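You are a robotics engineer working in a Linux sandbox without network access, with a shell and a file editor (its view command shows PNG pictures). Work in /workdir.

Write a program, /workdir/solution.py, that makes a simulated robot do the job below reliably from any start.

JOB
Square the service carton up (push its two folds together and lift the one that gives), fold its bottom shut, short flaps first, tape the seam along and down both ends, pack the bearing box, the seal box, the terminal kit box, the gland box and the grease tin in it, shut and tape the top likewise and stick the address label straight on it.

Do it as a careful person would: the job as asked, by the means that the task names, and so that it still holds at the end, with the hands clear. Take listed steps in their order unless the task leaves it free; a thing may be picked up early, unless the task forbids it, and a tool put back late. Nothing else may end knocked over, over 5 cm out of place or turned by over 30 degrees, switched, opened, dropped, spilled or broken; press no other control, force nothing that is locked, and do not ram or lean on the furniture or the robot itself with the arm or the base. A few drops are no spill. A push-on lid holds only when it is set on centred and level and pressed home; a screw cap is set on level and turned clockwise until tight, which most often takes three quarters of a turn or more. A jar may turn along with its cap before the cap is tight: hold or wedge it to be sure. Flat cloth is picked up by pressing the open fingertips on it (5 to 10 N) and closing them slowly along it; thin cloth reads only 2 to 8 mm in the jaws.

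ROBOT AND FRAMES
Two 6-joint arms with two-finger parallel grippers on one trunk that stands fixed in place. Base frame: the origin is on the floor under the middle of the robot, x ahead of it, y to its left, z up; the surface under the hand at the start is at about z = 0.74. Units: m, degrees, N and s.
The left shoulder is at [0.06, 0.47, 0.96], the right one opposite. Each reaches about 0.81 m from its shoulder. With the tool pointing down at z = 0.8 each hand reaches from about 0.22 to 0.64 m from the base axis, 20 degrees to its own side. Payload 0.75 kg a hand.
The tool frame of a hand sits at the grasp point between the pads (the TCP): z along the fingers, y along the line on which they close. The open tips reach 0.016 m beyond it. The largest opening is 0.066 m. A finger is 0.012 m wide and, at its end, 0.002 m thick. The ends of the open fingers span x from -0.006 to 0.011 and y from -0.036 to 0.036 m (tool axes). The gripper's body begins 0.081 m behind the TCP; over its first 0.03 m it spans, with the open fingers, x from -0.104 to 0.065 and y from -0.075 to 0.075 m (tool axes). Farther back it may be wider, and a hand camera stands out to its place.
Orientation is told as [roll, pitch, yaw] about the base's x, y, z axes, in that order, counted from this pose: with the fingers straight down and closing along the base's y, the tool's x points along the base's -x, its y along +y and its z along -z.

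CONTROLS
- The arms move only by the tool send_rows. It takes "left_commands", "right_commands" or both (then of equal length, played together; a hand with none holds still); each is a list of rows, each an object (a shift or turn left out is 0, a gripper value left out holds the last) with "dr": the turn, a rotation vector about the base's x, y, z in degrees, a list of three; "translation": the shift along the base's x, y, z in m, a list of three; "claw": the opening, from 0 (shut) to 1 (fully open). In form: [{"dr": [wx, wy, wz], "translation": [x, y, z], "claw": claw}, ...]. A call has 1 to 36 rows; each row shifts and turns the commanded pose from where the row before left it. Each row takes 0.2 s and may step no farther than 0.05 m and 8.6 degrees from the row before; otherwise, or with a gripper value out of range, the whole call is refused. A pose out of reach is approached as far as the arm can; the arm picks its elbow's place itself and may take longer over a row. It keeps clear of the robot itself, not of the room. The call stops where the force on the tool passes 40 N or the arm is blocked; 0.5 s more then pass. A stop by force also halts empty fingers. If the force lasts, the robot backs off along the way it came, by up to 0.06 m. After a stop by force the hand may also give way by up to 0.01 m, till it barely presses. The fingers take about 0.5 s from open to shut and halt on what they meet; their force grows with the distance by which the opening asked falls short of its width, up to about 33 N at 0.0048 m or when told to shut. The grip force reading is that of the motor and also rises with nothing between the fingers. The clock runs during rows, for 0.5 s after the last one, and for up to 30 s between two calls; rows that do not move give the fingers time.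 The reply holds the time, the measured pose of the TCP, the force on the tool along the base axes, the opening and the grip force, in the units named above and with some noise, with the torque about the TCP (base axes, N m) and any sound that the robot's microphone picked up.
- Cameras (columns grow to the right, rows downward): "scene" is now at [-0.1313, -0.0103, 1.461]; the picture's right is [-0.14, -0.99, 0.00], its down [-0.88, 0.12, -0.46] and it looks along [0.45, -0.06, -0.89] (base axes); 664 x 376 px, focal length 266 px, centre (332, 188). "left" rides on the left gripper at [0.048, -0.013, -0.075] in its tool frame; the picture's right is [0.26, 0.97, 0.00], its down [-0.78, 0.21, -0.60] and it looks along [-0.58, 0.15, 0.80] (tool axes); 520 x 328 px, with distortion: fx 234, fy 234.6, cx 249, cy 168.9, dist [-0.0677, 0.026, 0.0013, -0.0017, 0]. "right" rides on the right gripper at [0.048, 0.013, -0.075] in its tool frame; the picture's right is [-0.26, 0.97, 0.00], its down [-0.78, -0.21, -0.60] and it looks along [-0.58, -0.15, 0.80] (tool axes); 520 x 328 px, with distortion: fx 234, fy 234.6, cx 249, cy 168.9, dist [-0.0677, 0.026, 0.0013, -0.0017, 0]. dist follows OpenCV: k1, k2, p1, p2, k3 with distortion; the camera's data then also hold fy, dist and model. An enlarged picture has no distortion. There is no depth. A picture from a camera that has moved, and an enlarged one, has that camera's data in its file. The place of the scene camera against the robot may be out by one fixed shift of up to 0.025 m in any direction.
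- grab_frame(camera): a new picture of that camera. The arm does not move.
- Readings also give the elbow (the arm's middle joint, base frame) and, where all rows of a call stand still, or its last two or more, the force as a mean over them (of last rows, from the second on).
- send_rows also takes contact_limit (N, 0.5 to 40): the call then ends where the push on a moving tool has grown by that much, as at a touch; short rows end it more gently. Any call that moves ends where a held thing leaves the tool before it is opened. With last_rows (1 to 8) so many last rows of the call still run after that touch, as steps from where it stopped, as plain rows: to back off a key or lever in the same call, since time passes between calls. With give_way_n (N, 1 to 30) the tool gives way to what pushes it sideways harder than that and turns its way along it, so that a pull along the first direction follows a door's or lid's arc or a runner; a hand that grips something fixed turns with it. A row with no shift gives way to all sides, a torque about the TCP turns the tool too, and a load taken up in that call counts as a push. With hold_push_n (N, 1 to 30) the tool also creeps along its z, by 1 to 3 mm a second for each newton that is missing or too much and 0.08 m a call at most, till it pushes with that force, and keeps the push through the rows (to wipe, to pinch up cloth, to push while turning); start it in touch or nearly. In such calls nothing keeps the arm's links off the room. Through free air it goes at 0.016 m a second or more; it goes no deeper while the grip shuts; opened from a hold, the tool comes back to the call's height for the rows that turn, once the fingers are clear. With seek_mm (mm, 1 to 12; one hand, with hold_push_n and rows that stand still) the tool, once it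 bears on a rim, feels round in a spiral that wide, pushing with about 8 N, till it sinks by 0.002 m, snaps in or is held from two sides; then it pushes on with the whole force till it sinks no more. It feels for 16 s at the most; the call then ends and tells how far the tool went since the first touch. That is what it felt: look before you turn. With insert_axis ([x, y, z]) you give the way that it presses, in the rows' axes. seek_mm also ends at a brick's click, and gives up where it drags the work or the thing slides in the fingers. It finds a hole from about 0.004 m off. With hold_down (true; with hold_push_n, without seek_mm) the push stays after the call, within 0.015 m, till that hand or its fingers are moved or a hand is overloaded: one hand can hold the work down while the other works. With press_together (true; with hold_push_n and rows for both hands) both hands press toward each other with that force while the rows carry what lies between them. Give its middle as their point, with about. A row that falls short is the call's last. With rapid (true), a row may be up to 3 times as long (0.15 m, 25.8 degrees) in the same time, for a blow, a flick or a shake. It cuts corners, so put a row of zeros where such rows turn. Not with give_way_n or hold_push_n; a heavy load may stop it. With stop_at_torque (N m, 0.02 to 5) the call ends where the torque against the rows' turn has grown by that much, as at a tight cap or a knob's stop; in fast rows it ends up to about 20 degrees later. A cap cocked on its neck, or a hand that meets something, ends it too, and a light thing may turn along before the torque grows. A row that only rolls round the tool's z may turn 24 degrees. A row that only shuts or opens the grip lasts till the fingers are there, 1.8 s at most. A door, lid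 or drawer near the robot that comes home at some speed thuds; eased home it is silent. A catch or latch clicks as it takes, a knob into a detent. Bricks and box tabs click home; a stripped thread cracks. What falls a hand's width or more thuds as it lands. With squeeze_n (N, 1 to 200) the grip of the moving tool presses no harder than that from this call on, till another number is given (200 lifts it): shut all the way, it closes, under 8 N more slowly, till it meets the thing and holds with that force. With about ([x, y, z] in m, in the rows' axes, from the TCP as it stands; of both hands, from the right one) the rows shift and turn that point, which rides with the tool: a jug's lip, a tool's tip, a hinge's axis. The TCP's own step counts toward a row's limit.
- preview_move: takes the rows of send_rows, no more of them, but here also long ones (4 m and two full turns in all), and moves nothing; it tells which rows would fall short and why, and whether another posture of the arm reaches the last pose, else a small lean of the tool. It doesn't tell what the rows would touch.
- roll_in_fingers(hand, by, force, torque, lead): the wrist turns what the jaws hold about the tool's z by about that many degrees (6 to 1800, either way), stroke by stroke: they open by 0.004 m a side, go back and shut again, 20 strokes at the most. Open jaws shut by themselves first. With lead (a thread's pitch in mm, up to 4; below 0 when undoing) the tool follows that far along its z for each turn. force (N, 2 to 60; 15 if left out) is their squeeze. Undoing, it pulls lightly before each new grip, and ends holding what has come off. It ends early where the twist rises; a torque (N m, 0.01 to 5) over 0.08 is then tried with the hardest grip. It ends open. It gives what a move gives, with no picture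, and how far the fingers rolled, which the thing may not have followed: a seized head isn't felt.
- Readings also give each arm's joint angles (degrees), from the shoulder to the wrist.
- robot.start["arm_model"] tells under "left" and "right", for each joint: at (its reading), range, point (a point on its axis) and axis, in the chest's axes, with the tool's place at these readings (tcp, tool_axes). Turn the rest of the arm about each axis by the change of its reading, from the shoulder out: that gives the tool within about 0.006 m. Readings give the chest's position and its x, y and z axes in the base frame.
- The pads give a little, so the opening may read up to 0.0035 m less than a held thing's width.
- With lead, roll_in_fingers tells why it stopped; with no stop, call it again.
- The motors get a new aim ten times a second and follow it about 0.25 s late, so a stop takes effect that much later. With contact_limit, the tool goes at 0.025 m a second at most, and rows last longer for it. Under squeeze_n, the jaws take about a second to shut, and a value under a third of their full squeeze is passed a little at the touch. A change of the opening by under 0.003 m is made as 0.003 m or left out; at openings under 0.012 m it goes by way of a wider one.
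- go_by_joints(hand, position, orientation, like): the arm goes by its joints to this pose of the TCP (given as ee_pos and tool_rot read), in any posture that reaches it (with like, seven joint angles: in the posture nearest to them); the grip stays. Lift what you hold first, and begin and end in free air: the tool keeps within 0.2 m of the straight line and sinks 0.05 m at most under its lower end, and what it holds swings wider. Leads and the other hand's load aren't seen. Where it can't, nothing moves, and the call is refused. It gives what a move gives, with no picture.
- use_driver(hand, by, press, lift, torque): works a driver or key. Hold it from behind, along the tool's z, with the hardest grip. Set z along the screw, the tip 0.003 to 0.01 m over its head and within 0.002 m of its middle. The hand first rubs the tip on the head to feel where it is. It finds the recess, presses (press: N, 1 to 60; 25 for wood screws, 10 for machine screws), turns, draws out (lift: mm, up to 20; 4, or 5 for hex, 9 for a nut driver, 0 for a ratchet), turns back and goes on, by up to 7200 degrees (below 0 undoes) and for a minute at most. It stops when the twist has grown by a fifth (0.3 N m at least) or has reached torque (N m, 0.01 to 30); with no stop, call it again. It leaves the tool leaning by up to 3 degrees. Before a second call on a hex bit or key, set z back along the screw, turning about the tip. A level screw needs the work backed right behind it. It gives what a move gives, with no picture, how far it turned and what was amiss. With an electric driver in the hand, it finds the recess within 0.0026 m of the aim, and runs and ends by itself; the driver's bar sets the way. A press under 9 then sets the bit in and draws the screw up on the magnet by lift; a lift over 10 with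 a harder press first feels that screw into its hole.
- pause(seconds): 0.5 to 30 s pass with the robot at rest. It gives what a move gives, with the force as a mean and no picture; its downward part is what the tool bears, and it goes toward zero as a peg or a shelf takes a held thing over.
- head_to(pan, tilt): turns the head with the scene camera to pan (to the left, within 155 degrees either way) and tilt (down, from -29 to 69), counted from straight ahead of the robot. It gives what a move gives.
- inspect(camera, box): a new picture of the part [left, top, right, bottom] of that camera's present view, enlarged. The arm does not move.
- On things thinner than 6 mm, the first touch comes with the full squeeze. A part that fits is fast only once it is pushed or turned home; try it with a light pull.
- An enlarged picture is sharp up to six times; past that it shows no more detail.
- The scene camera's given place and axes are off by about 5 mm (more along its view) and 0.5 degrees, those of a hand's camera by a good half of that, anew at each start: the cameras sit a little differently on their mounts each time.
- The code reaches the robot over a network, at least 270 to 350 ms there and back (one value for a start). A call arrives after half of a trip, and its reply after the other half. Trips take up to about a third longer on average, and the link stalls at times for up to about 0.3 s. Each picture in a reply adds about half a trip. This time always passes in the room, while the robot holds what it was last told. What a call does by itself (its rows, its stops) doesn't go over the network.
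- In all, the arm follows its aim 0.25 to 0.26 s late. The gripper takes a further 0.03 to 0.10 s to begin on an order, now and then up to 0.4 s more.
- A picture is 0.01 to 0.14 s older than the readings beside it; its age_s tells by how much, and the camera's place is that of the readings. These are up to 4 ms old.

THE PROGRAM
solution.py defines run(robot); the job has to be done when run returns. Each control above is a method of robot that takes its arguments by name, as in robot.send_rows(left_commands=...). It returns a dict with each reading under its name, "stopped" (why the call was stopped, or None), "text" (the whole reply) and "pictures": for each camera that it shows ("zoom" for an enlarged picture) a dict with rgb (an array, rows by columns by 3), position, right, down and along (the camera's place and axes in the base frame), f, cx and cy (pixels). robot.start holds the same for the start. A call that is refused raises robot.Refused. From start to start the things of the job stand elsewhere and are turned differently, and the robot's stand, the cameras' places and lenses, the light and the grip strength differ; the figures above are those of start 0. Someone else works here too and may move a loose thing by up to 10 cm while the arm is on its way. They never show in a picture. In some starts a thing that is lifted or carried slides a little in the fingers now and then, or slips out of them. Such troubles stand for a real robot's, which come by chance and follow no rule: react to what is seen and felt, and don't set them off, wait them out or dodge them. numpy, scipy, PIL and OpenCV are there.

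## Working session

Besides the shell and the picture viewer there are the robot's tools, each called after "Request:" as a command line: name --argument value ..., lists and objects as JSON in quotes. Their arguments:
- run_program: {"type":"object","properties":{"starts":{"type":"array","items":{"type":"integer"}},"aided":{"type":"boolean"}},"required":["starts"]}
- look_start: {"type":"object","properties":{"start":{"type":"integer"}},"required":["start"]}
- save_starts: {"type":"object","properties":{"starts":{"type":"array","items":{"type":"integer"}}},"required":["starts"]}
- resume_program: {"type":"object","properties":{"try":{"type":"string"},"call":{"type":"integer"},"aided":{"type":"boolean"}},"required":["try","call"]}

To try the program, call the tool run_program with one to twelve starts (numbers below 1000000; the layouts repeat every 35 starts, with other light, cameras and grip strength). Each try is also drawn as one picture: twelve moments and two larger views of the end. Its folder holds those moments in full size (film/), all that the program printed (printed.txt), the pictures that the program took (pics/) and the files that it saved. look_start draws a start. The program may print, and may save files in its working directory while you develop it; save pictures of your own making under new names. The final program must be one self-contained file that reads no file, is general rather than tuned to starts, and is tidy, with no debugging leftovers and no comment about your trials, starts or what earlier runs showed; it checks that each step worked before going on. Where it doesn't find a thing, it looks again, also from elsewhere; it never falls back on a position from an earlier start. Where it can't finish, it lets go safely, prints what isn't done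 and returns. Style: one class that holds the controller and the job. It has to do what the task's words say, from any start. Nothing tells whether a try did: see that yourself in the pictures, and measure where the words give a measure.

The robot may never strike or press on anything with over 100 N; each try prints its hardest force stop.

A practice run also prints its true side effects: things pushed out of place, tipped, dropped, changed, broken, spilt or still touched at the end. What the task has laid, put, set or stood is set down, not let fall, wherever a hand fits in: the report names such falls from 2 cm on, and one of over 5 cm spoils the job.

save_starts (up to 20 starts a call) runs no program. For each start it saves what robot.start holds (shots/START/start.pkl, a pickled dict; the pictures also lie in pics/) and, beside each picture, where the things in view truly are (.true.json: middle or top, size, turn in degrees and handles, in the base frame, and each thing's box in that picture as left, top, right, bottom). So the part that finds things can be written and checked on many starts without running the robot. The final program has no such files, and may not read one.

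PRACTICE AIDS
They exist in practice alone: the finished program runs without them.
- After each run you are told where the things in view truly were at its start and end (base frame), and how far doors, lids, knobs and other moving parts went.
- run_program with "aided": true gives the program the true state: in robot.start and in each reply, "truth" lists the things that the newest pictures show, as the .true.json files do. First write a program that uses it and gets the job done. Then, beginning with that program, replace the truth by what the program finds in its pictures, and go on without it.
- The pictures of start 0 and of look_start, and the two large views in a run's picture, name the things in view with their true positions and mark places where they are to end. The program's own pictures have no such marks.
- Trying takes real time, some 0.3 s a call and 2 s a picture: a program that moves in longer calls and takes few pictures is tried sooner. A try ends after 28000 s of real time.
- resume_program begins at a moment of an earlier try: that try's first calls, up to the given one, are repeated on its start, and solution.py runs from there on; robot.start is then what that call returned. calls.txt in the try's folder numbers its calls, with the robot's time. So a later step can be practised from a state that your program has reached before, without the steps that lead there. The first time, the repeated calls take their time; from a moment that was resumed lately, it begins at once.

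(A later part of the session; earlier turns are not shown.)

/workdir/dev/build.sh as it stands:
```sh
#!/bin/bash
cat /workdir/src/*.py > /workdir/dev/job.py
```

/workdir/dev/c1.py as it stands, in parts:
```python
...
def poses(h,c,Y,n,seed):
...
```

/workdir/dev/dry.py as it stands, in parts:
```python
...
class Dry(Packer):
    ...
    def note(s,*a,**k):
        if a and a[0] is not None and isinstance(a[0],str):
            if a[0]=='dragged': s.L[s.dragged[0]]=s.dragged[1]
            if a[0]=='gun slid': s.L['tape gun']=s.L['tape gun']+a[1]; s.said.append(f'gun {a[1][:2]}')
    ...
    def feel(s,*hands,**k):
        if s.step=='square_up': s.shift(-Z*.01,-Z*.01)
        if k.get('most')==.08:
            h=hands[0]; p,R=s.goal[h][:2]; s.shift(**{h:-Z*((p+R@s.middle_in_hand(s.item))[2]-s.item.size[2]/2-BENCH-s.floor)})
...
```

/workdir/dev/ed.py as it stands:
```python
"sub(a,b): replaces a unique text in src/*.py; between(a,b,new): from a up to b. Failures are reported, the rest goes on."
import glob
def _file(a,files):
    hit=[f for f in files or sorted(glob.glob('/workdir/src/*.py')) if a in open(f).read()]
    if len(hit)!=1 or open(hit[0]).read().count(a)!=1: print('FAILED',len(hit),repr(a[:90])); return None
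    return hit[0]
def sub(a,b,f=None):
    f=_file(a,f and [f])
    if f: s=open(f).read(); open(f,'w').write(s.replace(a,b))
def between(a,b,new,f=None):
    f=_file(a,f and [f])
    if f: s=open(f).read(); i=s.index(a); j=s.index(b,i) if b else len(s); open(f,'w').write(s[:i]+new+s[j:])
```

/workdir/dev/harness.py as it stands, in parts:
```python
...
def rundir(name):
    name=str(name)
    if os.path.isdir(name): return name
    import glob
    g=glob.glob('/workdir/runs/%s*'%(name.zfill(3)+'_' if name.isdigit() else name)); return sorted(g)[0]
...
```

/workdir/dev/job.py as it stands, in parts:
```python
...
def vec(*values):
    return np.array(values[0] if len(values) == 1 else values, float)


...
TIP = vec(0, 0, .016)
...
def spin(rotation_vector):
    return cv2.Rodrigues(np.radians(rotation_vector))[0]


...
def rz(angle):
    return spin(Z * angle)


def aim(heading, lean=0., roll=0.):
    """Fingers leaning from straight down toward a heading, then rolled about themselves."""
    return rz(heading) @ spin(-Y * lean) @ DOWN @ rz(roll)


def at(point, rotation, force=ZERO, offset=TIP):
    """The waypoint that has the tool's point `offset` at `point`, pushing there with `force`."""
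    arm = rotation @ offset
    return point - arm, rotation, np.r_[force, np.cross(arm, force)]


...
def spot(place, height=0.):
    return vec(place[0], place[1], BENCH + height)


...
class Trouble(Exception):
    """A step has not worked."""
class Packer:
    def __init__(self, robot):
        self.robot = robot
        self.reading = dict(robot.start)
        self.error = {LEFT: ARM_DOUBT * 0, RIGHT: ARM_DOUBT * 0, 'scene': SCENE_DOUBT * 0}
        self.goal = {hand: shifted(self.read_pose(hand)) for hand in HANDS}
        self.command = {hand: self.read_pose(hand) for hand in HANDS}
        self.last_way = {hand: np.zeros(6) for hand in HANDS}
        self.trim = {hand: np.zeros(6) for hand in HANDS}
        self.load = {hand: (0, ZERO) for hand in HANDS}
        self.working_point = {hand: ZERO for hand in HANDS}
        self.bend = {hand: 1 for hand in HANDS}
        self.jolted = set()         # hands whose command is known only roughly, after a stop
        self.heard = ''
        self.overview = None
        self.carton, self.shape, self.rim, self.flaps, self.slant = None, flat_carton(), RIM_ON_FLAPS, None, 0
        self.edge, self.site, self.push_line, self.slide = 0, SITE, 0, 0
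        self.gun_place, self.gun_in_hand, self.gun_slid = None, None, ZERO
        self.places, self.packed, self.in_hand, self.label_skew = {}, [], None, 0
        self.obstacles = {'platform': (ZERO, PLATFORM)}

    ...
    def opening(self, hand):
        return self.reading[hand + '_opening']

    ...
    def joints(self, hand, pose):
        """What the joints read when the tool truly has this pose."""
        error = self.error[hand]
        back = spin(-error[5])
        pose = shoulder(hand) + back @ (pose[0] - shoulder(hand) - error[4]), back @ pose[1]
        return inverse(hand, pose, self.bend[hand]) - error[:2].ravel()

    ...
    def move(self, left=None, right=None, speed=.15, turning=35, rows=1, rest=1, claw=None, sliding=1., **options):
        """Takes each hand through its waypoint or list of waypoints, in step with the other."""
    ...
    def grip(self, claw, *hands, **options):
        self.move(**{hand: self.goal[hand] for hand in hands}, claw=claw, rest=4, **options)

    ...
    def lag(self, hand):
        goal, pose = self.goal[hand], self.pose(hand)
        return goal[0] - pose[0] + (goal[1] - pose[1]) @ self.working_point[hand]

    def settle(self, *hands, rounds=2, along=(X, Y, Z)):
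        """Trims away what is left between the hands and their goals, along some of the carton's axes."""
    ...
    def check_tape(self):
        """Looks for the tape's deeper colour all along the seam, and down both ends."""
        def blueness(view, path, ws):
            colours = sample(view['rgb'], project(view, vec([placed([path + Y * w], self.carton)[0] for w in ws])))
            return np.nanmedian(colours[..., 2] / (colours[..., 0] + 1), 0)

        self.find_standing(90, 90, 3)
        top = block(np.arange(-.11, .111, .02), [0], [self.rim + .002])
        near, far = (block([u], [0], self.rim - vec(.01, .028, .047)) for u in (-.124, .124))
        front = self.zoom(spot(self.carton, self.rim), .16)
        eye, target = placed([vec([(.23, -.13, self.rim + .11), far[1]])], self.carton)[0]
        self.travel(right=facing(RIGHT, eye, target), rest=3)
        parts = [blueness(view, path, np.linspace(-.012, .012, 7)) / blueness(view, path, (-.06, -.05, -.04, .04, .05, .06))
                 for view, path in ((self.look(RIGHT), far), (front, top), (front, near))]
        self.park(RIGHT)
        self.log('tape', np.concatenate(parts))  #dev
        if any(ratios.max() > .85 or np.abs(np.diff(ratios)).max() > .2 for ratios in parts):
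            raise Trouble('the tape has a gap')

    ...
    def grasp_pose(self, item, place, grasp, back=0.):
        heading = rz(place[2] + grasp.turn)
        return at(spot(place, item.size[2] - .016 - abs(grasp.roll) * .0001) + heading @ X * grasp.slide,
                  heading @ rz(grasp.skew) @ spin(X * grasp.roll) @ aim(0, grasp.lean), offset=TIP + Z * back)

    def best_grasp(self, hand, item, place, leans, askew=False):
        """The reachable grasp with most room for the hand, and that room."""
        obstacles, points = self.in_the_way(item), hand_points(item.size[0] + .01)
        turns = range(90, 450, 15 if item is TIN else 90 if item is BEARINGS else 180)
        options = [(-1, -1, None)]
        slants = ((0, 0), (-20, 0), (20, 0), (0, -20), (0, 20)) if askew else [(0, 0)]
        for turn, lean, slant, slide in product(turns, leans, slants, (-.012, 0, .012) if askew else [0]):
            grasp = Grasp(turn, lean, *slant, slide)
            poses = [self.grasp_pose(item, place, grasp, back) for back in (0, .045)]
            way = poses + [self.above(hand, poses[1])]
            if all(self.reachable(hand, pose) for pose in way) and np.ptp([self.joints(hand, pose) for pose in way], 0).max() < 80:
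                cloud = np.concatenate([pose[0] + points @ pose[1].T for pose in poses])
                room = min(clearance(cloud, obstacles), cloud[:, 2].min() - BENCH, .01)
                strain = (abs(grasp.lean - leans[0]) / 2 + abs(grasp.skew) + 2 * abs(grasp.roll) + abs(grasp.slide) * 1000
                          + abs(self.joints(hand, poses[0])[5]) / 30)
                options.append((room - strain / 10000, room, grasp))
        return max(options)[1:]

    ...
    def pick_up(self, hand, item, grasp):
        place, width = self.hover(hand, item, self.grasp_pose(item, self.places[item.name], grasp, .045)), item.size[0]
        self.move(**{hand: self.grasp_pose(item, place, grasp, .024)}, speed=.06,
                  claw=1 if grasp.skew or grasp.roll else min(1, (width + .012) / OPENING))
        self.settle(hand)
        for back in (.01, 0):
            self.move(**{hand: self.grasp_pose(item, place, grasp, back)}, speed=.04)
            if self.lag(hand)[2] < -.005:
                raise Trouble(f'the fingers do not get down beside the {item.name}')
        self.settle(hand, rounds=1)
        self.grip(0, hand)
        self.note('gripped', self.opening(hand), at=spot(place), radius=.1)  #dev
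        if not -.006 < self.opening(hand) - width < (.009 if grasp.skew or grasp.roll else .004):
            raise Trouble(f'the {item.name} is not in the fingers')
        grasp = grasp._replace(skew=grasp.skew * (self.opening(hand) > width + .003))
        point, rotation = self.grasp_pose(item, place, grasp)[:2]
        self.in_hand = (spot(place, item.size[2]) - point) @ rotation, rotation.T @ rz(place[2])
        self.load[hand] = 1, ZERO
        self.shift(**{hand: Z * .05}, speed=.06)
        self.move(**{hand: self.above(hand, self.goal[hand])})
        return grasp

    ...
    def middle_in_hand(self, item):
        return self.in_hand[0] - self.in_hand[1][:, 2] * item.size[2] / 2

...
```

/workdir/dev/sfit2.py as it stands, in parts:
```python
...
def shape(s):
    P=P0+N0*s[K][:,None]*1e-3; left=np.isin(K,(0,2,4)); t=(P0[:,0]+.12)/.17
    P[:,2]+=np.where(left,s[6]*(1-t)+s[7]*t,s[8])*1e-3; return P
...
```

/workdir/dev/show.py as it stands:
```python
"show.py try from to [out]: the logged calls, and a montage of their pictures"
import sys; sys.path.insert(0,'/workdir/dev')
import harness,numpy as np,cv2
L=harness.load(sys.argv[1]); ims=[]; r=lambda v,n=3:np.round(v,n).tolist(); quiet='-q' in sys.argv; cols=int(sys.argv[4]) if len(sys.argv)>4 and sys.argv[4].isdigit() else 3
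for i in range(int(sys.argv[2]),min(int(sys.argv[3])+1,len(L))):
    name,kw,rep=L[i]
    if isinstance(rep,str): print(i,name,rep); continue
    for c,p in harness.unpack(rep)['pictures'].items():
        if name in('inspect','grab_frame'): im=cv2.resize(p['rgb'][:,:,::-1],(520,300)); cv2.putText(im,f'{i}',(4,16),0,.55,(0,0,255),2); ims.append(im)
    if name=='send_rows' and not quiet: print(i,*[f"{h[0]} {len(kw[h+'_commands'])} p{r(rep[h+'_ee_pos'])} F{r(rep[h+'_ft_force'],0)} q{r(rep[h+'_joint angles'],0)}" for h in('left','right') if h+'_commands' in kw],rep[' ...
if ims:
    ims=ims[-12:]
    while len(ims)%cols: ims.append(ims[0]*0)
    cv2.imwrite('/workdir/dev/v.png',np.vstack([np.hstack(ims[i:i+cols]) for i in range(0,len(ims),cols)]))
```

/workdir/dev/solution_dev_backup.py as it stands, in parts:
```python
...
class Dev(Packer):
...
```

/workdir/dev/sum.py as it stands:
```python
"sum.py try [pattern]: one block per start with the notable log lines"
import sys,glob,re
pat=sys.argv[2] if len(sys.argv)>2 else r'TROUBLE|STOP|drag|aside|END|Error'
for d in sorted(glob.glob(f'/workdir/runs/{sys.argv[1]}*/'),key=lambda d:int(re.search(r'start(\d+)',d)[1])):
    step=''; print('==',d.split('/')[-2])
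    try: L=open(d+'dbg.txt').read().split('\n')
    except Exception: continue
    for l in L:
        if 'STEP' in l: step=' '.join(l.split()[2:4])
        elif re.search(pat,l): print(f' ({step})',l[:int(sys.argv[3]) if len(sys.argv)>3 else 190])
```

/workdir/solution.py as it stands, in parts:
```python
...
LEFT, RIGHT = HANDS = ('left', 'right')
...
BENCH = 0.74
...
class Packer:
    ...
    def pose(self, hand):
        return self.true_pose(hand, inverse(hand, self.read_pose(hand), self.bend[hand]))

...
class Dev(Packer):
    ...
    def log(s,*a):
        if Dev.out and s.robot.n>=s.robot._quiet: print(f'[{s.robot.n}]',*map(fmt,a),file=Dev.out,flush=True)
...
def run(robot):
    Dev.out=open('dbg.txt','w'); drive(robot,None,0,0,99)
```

```bash
cd /workdir && cat > /tmp/x19.py <<'EOF'
_ct=Dev.check_tape; _sample=sample; LOG=[]
def sample(image,pixels):
    if pixels.ndim==3 and pixels.shape[0] in(6,7) and pixels.shape[1] in (3,12): LOG.append((image,pixels))
    if len(LOG)==6 and pixels.shape[0]==6:
        ims=[]
        for k in (0,4):
            im=cv2.resize(np.nan_to_num(LOG[k][0])[:,:,::-1].astype('u1'),None,fx=2,fy=2); ps=np.concatenate([LOG[j][1].reshape(-1,2) for j in ((0,1) if k==0 else (2,3,4,5))])*2
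            for p in ps: cv2.circle(im,tuple(p.round().astype(int).tolist()),1,(255,0,255),-1)
            c=ps.mean(0).astype(int); ims.append(cv2.getRectSubPix(im,(620,620),tuple(map(float,c))))
        cv2.imwrite('/workdir/dev/v.png',np.hstack(ims))
    return _sample(image,pixels)
EOF
python3 dev/go.py 113_start19 12 407 -x /tmp/x19.py -s 1 | tail -4 | cut -c1-200
```

```text
TROUBLE 12 check_tape the tape has a gap
[406] STEP 8 hold_flaps t 819
(406, 'send_rows', 'grab_frame')
resume 113_start19 406
```

View /workdir/dev/v.png

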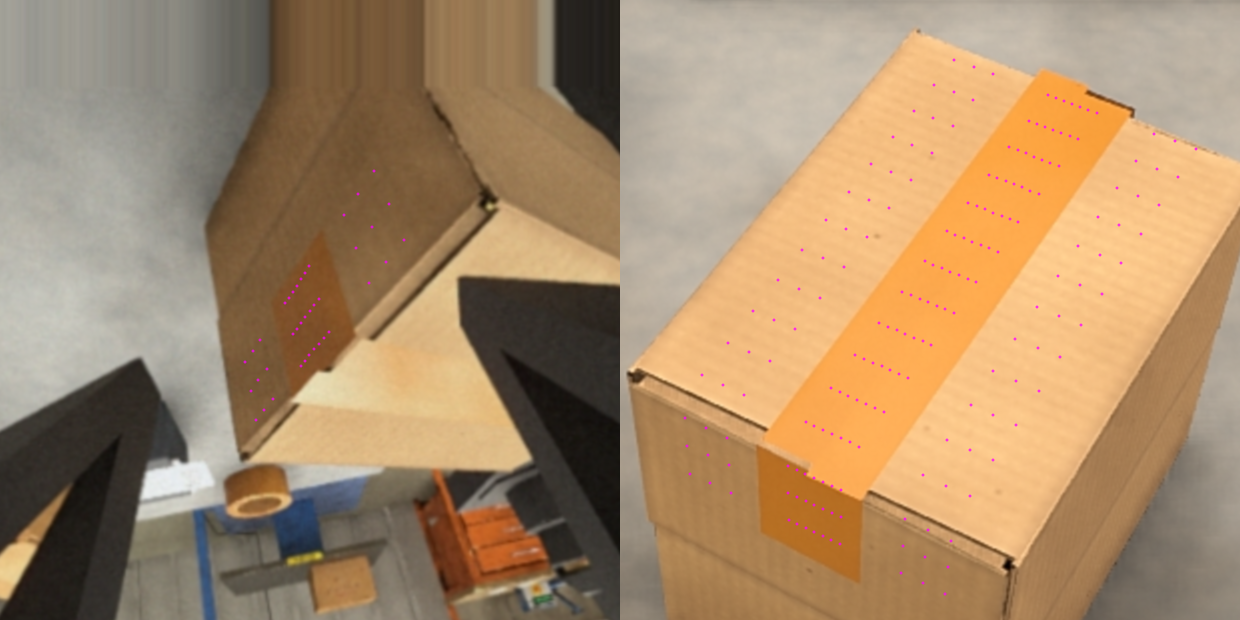

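```bash
cd /workdir && awk '/STEP 18/{p=1} /STEP 19/{p=0} p' runs/113_start20/dbg.txt | grep -v seen | cut -c1-170 | head -30; python3 dev/show.py 113_start20 541 547 2 | cut -c1-150; python3 dev/show.py 113_start20 541 556 2 -q
```

```text
[535] STEP 18 pack_terminals t 1066.1
[540] room 2m [90 25 0 0 0]
[540] aside terminal kit box [419m 151m 171.2] [413m 280m -148.3] [90 30 20 0 0] [90 30 0 0 0]
[543] over terminal kit box [423m 155m 171.3] 836m [429m 152m 758m 171 0]
[547] TROUBLE in fetch the fingers do not get down beside the terminal kit box
[553] room -0m [90 21 0 0 0]
[553] aside terminal kit box [423m 150m 171.2] [413m 280m -148.3] [90 30 20 0 0] [90 30 0 0 0]
[556] over terminal kit box [428m 153m 171] 838m [434m 151m 758m 170 0]
[560] TROUBLE in fetch the fingers do not get down beside the terminal kit box
[566] room -3m [90 21 0 0 0]
[566] aside terminal kit box [429m 149m 171.9] [413m 280m -148.3] [90 30 20 0 0] [90 30 0 0 0]
[569] over terminal kit box [434m 152m 171.7] 839m [439m 150m 758m 171 0]
[573] TROUBLE in fetch the fingers do not get down beside the terminal kit box
[579] room -3m [90 21 0 0 0]
[579] aside terminal kit box [433m 147m 171.5] [413m 280m -118.3] [90 20 0 20 -12m] [90 20 0 0 0]
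[582] over terminal kit box [438m 151m 171.6] 849m [443m 149m 758m 171 0]
[589] gripped 55m | lag -2 3 -2; -0 -2 -4; | [368m -40m 749m -155 91] bb=89 bt=-7 fb=89 ft=-43 lb=90 rb=90 rw=88
[602] rests at 2m
[604] set | lag 0 -0 0; -0 -2 -4; | [368m -40m 750m -155 91] bb=89 bt=-7 fb=89 ft=-43 lb=90 rb=90 rw=88
[607] room 10m [90 17 0 0 0]
[610] carton [359m -44m 25.8 1.8 627m -43.4 3.6] [706m 791m] | [368m -40m 750m -155 91] bb=89 bt=-7 fb=89 ft=-43 lb=90 rb=90 rw=88
[613] over terminal kit box [410m 274m 240.2] 883m [415m 274m 758m -120 0]
[621] gripped 49m | lag -2 0 -0; -0 -2 -4; | [368m -40m 750m -155 91] bb=89 bt=-7 fb=89 ft=-43 lb=90 rb=90 rw=88
[624] held [0m -1m 2m -137m -252m 95m] 802m 49m [413m 276m 965m -120 1]
[626] held [0m -1m -0m -618m -197m -67m] 782m 49m [354m -77m 967m -155 11]
[634] rests at 36m
[640] rests at 48m
[653] rests at 8m
[655] set | lag -0 2 0; -2 -1 -4; | [369m -41m 750m -155 91] bb=89 bt=-8 fb=89 ft=-43 lb=90 rb=90 rw=88
[658] packed terminal kit box [-17m -41m 0] 513m 803m [365m -91m 767m -155 6]
541 l 6 p[0.416, 0.179, 0.983] F[-5.0, 3.0, 1.0] q[30.0, 8.0, 0.0, 100.0, 28.0, 53.0, -60.0] None
542 l 9 p[0.42, 0.179, 0.813] F[3.0, -0.0, 4.0] q[30.0, 25.0, 0.0, 112.0, 48.0, 29.0, -86.0] None
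544 l 3 p[0.426, 0.174, 0.795] F[-7.0, 6.0, 5.0] q[30.0, 29.0, 0.0, 110.0, 50.0, 28.0, -89.0] None
545 l 2 p[0.427, 0.175, 0.795] F[4.0, -3.0, -5.0] q[30.0, 29.0, 0.0, 110.0, 49.0, 27.0, -88.0] None
546 l 2 p[0.425, 0.175, 0.795] F[9.0, -5.0, -6.0] q[30.0, 29.0, 0.0, 110.0, 49.0, 28.0, -88.0] None
547 l 3 p[0.435, 0.171, 0.793] F[-4.0, 5.0, 12.0] q[30.0, 30.0, 0.0, 109.0, 52.0, 26.0, -90.0] None
```

View /workdir/dev/v.png

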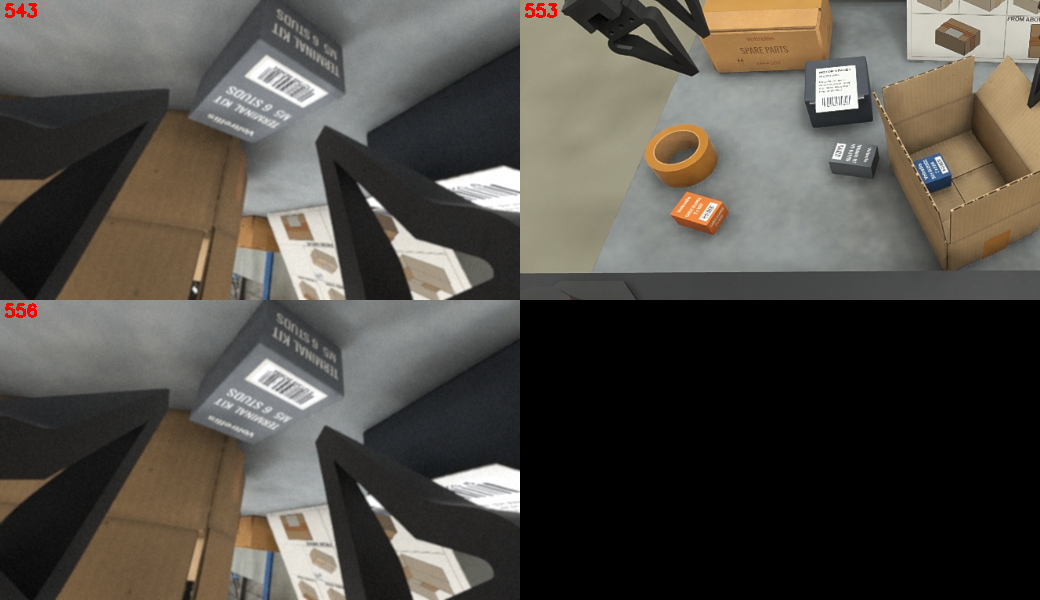

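```bash
cd /workdir && cat > /tmp/e5.py <<'EOF'
from ed import *
sub("self.rim - vec(.01, .028, .047))","self.rim - vec(.013, .03, .046))")
sub("""        if any(ratios.max() > .85 or np.abs(np.diff(ratios)).max() > .2 for ratios in parts):""",
"""        if np.concatenate(parts).max() > .85 or np.abs(np.diff(parts[1])).max() > .2:""")
sub("""        heading = rz(place[2] + grasp.turn)
        return at(spot(place, item.size[2] - .016 - abs(grasp.roll) * .0001) + heading @ X * grasp.slide,
                  heading @ rz(grasp.skew) @ spin(X * grasp.roll) @ aim(0, grasp.lean), offset=TIP + Z * back)
""","""        heading, slant = rz(place[2] + grasp.turn), spin(X * grasp.roll) @ aim(0, grasp.lean)
        return at(spot(place, item.size[2] - .016 - abs(grasp.roll) * .0001) + heading @ (X * grasp.slide - slant[:, 2] * back),
                  heading @ rz(grasp.skew) @ slant)
""")
sub("""                strain = (abs(grasp.lean - leans[0]) / 2 + abs(grasp.skew) + 2 * abs(grasp.roll) + abs(grasp.slide) * 1000
                          + abs(self.joints(hand, poses[0])[5]) / 30)
""","""                strain = (abs(lean - leans[0]) / 2 + abs(slide) * 1000 + abs(self.joints(hand, poses[0])[5]) / 30
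                          + (abs(grasp.skew) + 2 * abs(grasp.roll)) * (1 + 2 * self.missed.count((item.name, *slant))))
""")
sub("""            if self.lag(hand)[2] < -.005:
                raise Trouble(f'the fingers do not get down beside the {item.name}')
        self.settle(hand, rounds=1)
        self.grip(0, hand)
        self.note('gripped', self.opening(hand), at=spot(place), radius=.1)  #dev
        if not -.006 < self.opening(hand) - width < (.009 if grasp.skew or grasp.roll else .004):
            raise Trouble(f'the {item.name} is not in the fingers')
""","""            if self.lag(hand)[2] < -.005:
                self.missed.append((item.name, grasp.skew, grasp.roll))
                raise Trouble(f'the fingers do not get down beside the {item.name}')
        self.settle(hand, rounds=1)
        self.grip(0, hand)
        self.note('gripped', self.opening(hand), at=spot(place), radius=.1)  #dev
        if not -.006 < self.opening(hand) - width < (.009 if grasp.skew or grasp.roll else .004):
            self.missed.append((item.name, grasp.skew, grasp.roll))
            raise Trouble(f'the {item.name} is not in the fingers')
""")
sub("""        self.places, self.packed, self.in_hand, self.label_skew = {}, [], None, 0
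""","""        self.places, self.packed, self.missed, self.in_hand, self.label_skew = {}, [], [], None, 0
""")
EOF
PYTHONPATH=dev python3 /tmp/e5.py; python3 dev/sum.py 11[23] 'rests at (1[2-9]|[2-9][0-9])m|packed|stuck|hanging' 150 | cut -c1-150 | awk '/==/||/rests|stuck|hanging/'
```

```text
== 112_start3
 (16 pack_bearings) [493] rests at 21m
 (16 pack_bearings) [500] rests at 37m
 (19 pack_glands) [646] rests at 50m
 (19 pack_glands) [651] rests at 48m
 (31 stick_label) [1018] hanging [7m 0m -0m -5.3 1.6 4] 765m [343m -101m 905m -114 35] [345m -101m 905m]
 (31 stick_label) [1048] stuck [342m -97m -116.5] 814m [346m -93m 845m -116 0] | lag 1 -1 1; -1 0 -0; | [362m -31m 748m 119 90] bb=90 bt=90 fb=90 ft=9
== 112_start15
 (31 stick_label) [1014] hanging [2m 0m 1m -7.2 2.5 934m] 710m [337m -99m 907m -117 35] [343m -101m 908m]
 (31 stick_label) [1043] stuck [334m -98m -118.1] 931m [331m -94m 845m -118 0] | lag 1 0 1; 1 -1 -1; | [350m -57m 748m 152 90] bb=90 bt=90 fb=90 ft=90
== 112_start16
== 113_start16
 (1 make_room) [124] rests at 14m
 (31 stick_label) [1117] hanging [2m -1m 1m -4.4 2.9 2.8] 704m [362m -105m 905m -119 35] [373m -103m 906m]
 (31 stick_label) [1146] stuck [363m -100m -119.8] 910m [357m -101m 845m -120 0] | lag -0 -1 2; 1 -1 2; | [379m -64m 748m 150 90] bb=90 bt=90 fb=90 ft
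== 113_start17
 (31 stick_label) [1016] hanging [2m 1m 1m -6.5 2.9 864m] 721m [337m -102m 905m -117 35] [340m -99m 907m]
 (31 stick_label) [1045] stuck [332m -92m -117] 904m [333m -91m 845m -117 0] | lag 1 1 1; 2 -1 1; | [357m -34m 748m 120 90] bb=90 bt=90 fb=90 ft=90 lb
== 112_start17
== 112_start18
 (31 stick_label) [997] hanging [4m 0m 3m -5.6 2.5 1.8] 700m [346m -93m 904m -115 35] [344m -95m 906m]
 (31 stick_label) [1027] stuck [334m -96m -116.1] 928m [340m -93m 845m -116 0] | lag 1 -1 1; 0 0 2; | [353m -50m 748m 154 90] bb=90 bt=90 fb=90 ft=90 
== 113_start19
== 113_start20
 (16 pack_bearings) [476] rests at 12m
 (18 pack_terminals) [634] rests at 36m
 (18 pack_terminals) [640] rests at 48m
 (19 pack_glands) [688] rests at 46m
 (31 stick_label) [1048] hanging [3m 0m 2m -5.7 2.5 913m] 744m [345m -104m 906m -117 35] [344m -103m 907m]
 (31 stick_label) [1077] stuck [336m -99m -117.2] 920m [341m -97m 845m -118 0] | lag 1 0 2; 2 -2 -1; | [356m -60m 748m 153 90] bb=90 bt=90 fb=90 ft=90
== 112_start22
 (31 stick_label) [1012] hanging [1m 1m 2m -6.3 2.7 1.3] 729m [344m -85m 906m -117 35] [339m -84m 908m]
 (31 stick_label) [1040] stuck [332m -78m -117.3] 897m [340m -78m 845m -118 0] | lag 1 -1 1; -1 -0 0; | [367m -14m 748m 119 90] bb=90 bt=90 fb=90 ft=9
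== 113_start23
 (31 stick_label) [995] hanging [4m 1m 2m -5.6 3.1 1.9] 793m [338m -100m 907m -118 35] [340m -100m 907m]
 (31 stick_label) [1025] stuck [328m -98m -117.5] 909m [330m -95m 845m -118 0] | lag 1 1 -0; 0 -1 1; | [350m -58m 748m 152 90] bb=90 bt=90 fb=90 ft=90
== 113_start24
 (16 pack_bearings) [503] rests at 12m
 (18 pack_terminals) [595] rests at 12m
 (31 stick_label) [989] hanging [2m -0m 1m -5.1 2.1 2.2] 652m [340m -102m 906m -117 35] [345m -99m 908m]
 (31 stick_label) [1018] stuck [334m -97m -117.3] 933m [333m -99m 845m -117 0] | lag 0 -0 2; -0 -0 -0; | [352m -61m 748m 152 90] bb=90 bt=90 fb=90 ft=
```

```bash
cd /workdir && grep -h "\] packed" runs/11[23]*/dbg.txt | sed 's/^\[[0-9]*\] packed //' | sort | cut -c1-90
```

```text
bearing box [46m 34m 0] 825m 899m [374m 36m 765m 117 1]
bearing box [47m 35m 0] -214m 891m [376m 37m 764m 26 1]
bearing box [47m 36m 0] -1.5 883m [373m 36m 766m -66 2]
bearing box [47m 36m 0] -295m 901m [385m 41m 765m 116 1]
bearing box [48m 33m 0] -961m 879m [395m 45m 766m -65 2]
bearing box [49m 36m 0] -2 897m [374m 43m 765m 23 0]
bearing box [49m 37m 0] -2 882m [395m 8m 765m 23 2]
bearing box [50m 39m 0] -2.2 896m [400m 35m 765m 23 0]
bearing box [52m 27m 0] 201m 904m [404m 26m 765m -65 1]
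gland box [44m -44m 0] -65m 847m [427m -41m 765m -155 1]
gland box [45m -36m 0] 63m 834m [404m -29m 764m -153 1]
gland box [45m -41m 0] -477m 875m [415m -30m 764m 26 0]
gland box [46m -29m 0] -1042m 856m [419m -55m 765m -156 0]
gland box [46m -37m 0] -333m 882m [432m -39m 764m 24 1]
gland box [46m -40m 0] -358m 893m [403m -28m 765m 25 1]
gland box [47m -35m 0] -1053m 833m [424m -16m 764m -155 1]
gland box [47m -38m 0] -928m 875m [407m -30m 764m 25 0]
gland box [47m -40m 0] -72m 873m [409m -31m 763m 26 1]
grease tin [-12m 39m 0] -10.9 959m [343m 7m 764m 103 5]
grease tin [-12m 40m 0] -37.6 955m [315m 16m 764m -13 6]
grease tin [-12m 41m 0] 33.8 952m [339m 12m 764m -123 5]
grease tin [-13m 43m 0] -39.2 961m [315m 15m 764m 78 5]
grease tin [-14m 42m 0] -38.8 969m [333m 27m 764m -14 5]
grease tin [-15m 42m 0] -11.9 957m [329m -18m 764m -76 6]
grease tin [-15m 45m 0] -30.3 963m [323m 20m 764m -94 5]
grease tin [-16m 40m 0] -39.1 930m [311m 7m 764m -101 5]
grease tin [-17m 40m 0] 35.4 962m [316m 14m 764m -118 6]
seal box [-87m -42m 0] 9.2 804m [304m -82m 760m 36 1]
seal box [-88m -40m 0] 8.9 860m [306m -95m 761m 35 1]
seal box [-88m -41m 0] 11.1 801m [286m -91m 760m -144 1]
seal box [-88m -41m 0] 11.2 822m [286m -93m 760m -144 1]
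seal box [-89m -39m 0] 7.2 778m [297m -121m 761m 34 1]
seal box [-89m -40m 0] 8.3 803m [291m -89m 761m 35 1]
seal box [-89m -41m 0] 8.7 812m [288m -94m 760m 37 0]
seal box [-92m -37m 0] 3.3 852m [307m -100m 761m 28 1]
seal box [-92m -38m 0] 2.6 654m [276m -88m 762m 27 1]
terminal kit box [-15m -36m 0] 1298m 825m [378m -66m 764m -154 6]
terminal kit box [-16m -35m 0] 498m 884m [345m -56m 766m -154 6]
terminal kit box [-17m -33m 0] 736m 811m [361m -45m 765m 25 6]
terminal kit box [-17m -35m 0] 1.9 816m [368m -62m 764m 26 6]
terminal kit box [-17m -36m 0] 348m 860m [343m -54m 766m -155 6]
terminal kit box [-17m -36m 0] 678m 834m [356m -52m 765m 26 6]
terminal kit box [-17m -41m 0] 513m 803m [365m -91m 767m -155 6]
terminal kit box [-18m -38m 0] 1121m 841m [348m -60m 765m 26 5]
terminal kit box [-19m -36m 0] 1.5 825m [346m -59m 766m 27 5]
```

```bash
cd /workdir && cat > /tmp/xs.py <<'EOF'
_shift=Dev.shift
def shift(s,*a,**k):
    _shift(s,*a,**k)
    if k.get('speed')==.03: s.log('  feel',s.lag(LEFT)@rz(s.carton[2]),'F',vec(s.reading['left_ft_force'])@rz(s.carton[2]),'z',s.pose(LEFT)[0][2]-BENCH)
Dev.shift=shift
EOF
git stash list >/dev/null 2>&1; mkdir -p /tmp/old && sed -n '1,/^import sys; sys.path.insert/p' runs/112_start3/solution.py | head -n -1 > /tmp/old/job112.py; sed -n '1,/^import sys; sys.path.insert/p' runs/113_start20/solution.py | head -n -1 > /tmp/old/job113.py
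cat > dev/replay.py <<'EOF'
"replay.py try first last [extra.py]: replays steps of a try offline with the code that it ran, and prints the log"
import sys,os; sys.path.insert(0,'/workdir/dev'); import harness
d=harness.rundir(sys.argv[1]); src=open(d+'/solution.py').read().split('\ndef run(robot)')[0]+(open(sys.argv[4]).read() if len(sys.argv)>4 else '')
g={'__name__':'x'}; exec(compile(src,'solution','exec'),g); g['Dev'].out=sys.stdout; g['Dev'].folder='/workdir/dev/fits'
try: g['drive'](None,os.path.basename(d),int(sys.argv[2]),10**9,int(sys.argv[3]),quiet=1)
except harness.Mismatch as m: print(m.args)
EOF
for a in "112_start3 16 16" "112_start3 19 19" "113_start20 18 19"; do python3 dev/replay.py $a /tmp/xs.py | grep -E "feel|rests|STEP|held" | awk '/STEP/{print;next} /held/{h=$0;next} /rests/{print p2; print p; print; next} {p2=p; p=$0}' | cut -c1-110 | uniq; done
```

```text
[460] STEP 16 pack_bearings t 920
[491]   feel [0m 2m -2m] F [809m -158m 1.7] z 59m
[492]   feel [0m 2m -4m] F [564m -2.8 1.8] z 55m
[493] rests at 21m
[498]   feel [-1m -1m -3m] F [-372m 2.3 2] z 75m
[499]   feel [-1m 0m -5m] F [275m -2 1.7] z 72m
[500] rests at 37m
[511]   feel [-3m 2m -3m] F [666m -3.3 2] z 45m
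[512]   feel [-2m 3m -6m] F [-2.8 7.5 6] z 43m
[513] rests at 9m
[616] STEP 19 pack_glands t 1189.4
[644]   feel [-0m 1m -1m] F [1.5 -6.1 2.2] z 82m
[645]   feel [-0m 2m -4m] F [243m -2.5 3.1] z 80m
[646] rests at 50m
[649]   feel [-1m -1m -2m] F [1.4 -5.1 1.7] z 83m
[650]   feel [-1m -0m -5m] F [195m -2.4 3.6] z 81m
[651] rests at 48m
[663]   feel [0m 3m -1m] F [645m -744m 2.9] z 43m
[664]   feel [0m 4m -4m] F [1191m -2.9 4.3] z 40m
[665] rests at 8m
[535] STEP 18 pack_terminals t 1066.1
[600]   feel [-0m 1m -3m] F [-856m 297m 5.1] z 36m
[601]   feel [-0m 2m -6m] F [-4.8 5.6 16.7] z 34m
[602] rests at 2m
[632]   feel [0m 2m -3m] F [-294m -1.5 3] z 78m
[633]   feel [0m 2m -4m] F [-263m -4 3.7] z 74m
[634] rests at 36m
[638]   feel [1m -0m -3m] F [402m 3.6 2.6] z 88m
[639]   feel [1m 1m -5m] F [217m -3 3.7] z 85m
[640] rests at 48m
[651]   feel [0m 2m -1m] F [-568m 2.5 3.5] z 46m
[652]   feel [0m 3m -5m] F [1289m 598m 6.1] z 46m
[653] rests at 8m
[658] STEP 19 pack_glands t 1296.5
[686]   feel [0m 1m -2m] F [-1109m 6.6 2] z 83m
[687]   feel [0m 2m -4m] F [632m -2 3.2] z 80m
[688] rests at 46m
[700]   feel [-1m -2m -2m] F [582m 1.7 3.6] z 43m
[701]   feel [-1m -1m -4m] F [-957m 2.4 5.3] z 39m
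[702] rests at 7m
```

```bash
cd /workdir && cat > /tmp/e6.py <<'EOF'
from ed import *
between("""        for route in routes:
            self.move(**{hand: route}, speed=.08)""","""        if slide:
            self.move(**{hand: [shifted""","""        def lands(lag):
            self.feel(hand, step=.005, most=.08, lag=lag)
            point, rotation = self.pose(hand)
            height = (point + rotation @ self.middle_in_hand(item))[2] - item.size[2] / 2 - BENCH
            self.log('rests at', height)  #dev
            return height < floor + .011

        for route in routes:
            self.move(**{hand: route}, speed=.08)
            self.settle(hand)
            if lands(.0035) or lands(.007):     # the joints' friction can pass for a light touch
                break
""")
EOF
PYTHONPATH=dev python3 /tmp/e6.py; OMP_NUM_THREADS=1 python3 dev/dry.py -q 2>&1 | grep -E "FAIL|TROUBLE|Error"; python3 dev/go.py
```

```text
(no output)
```

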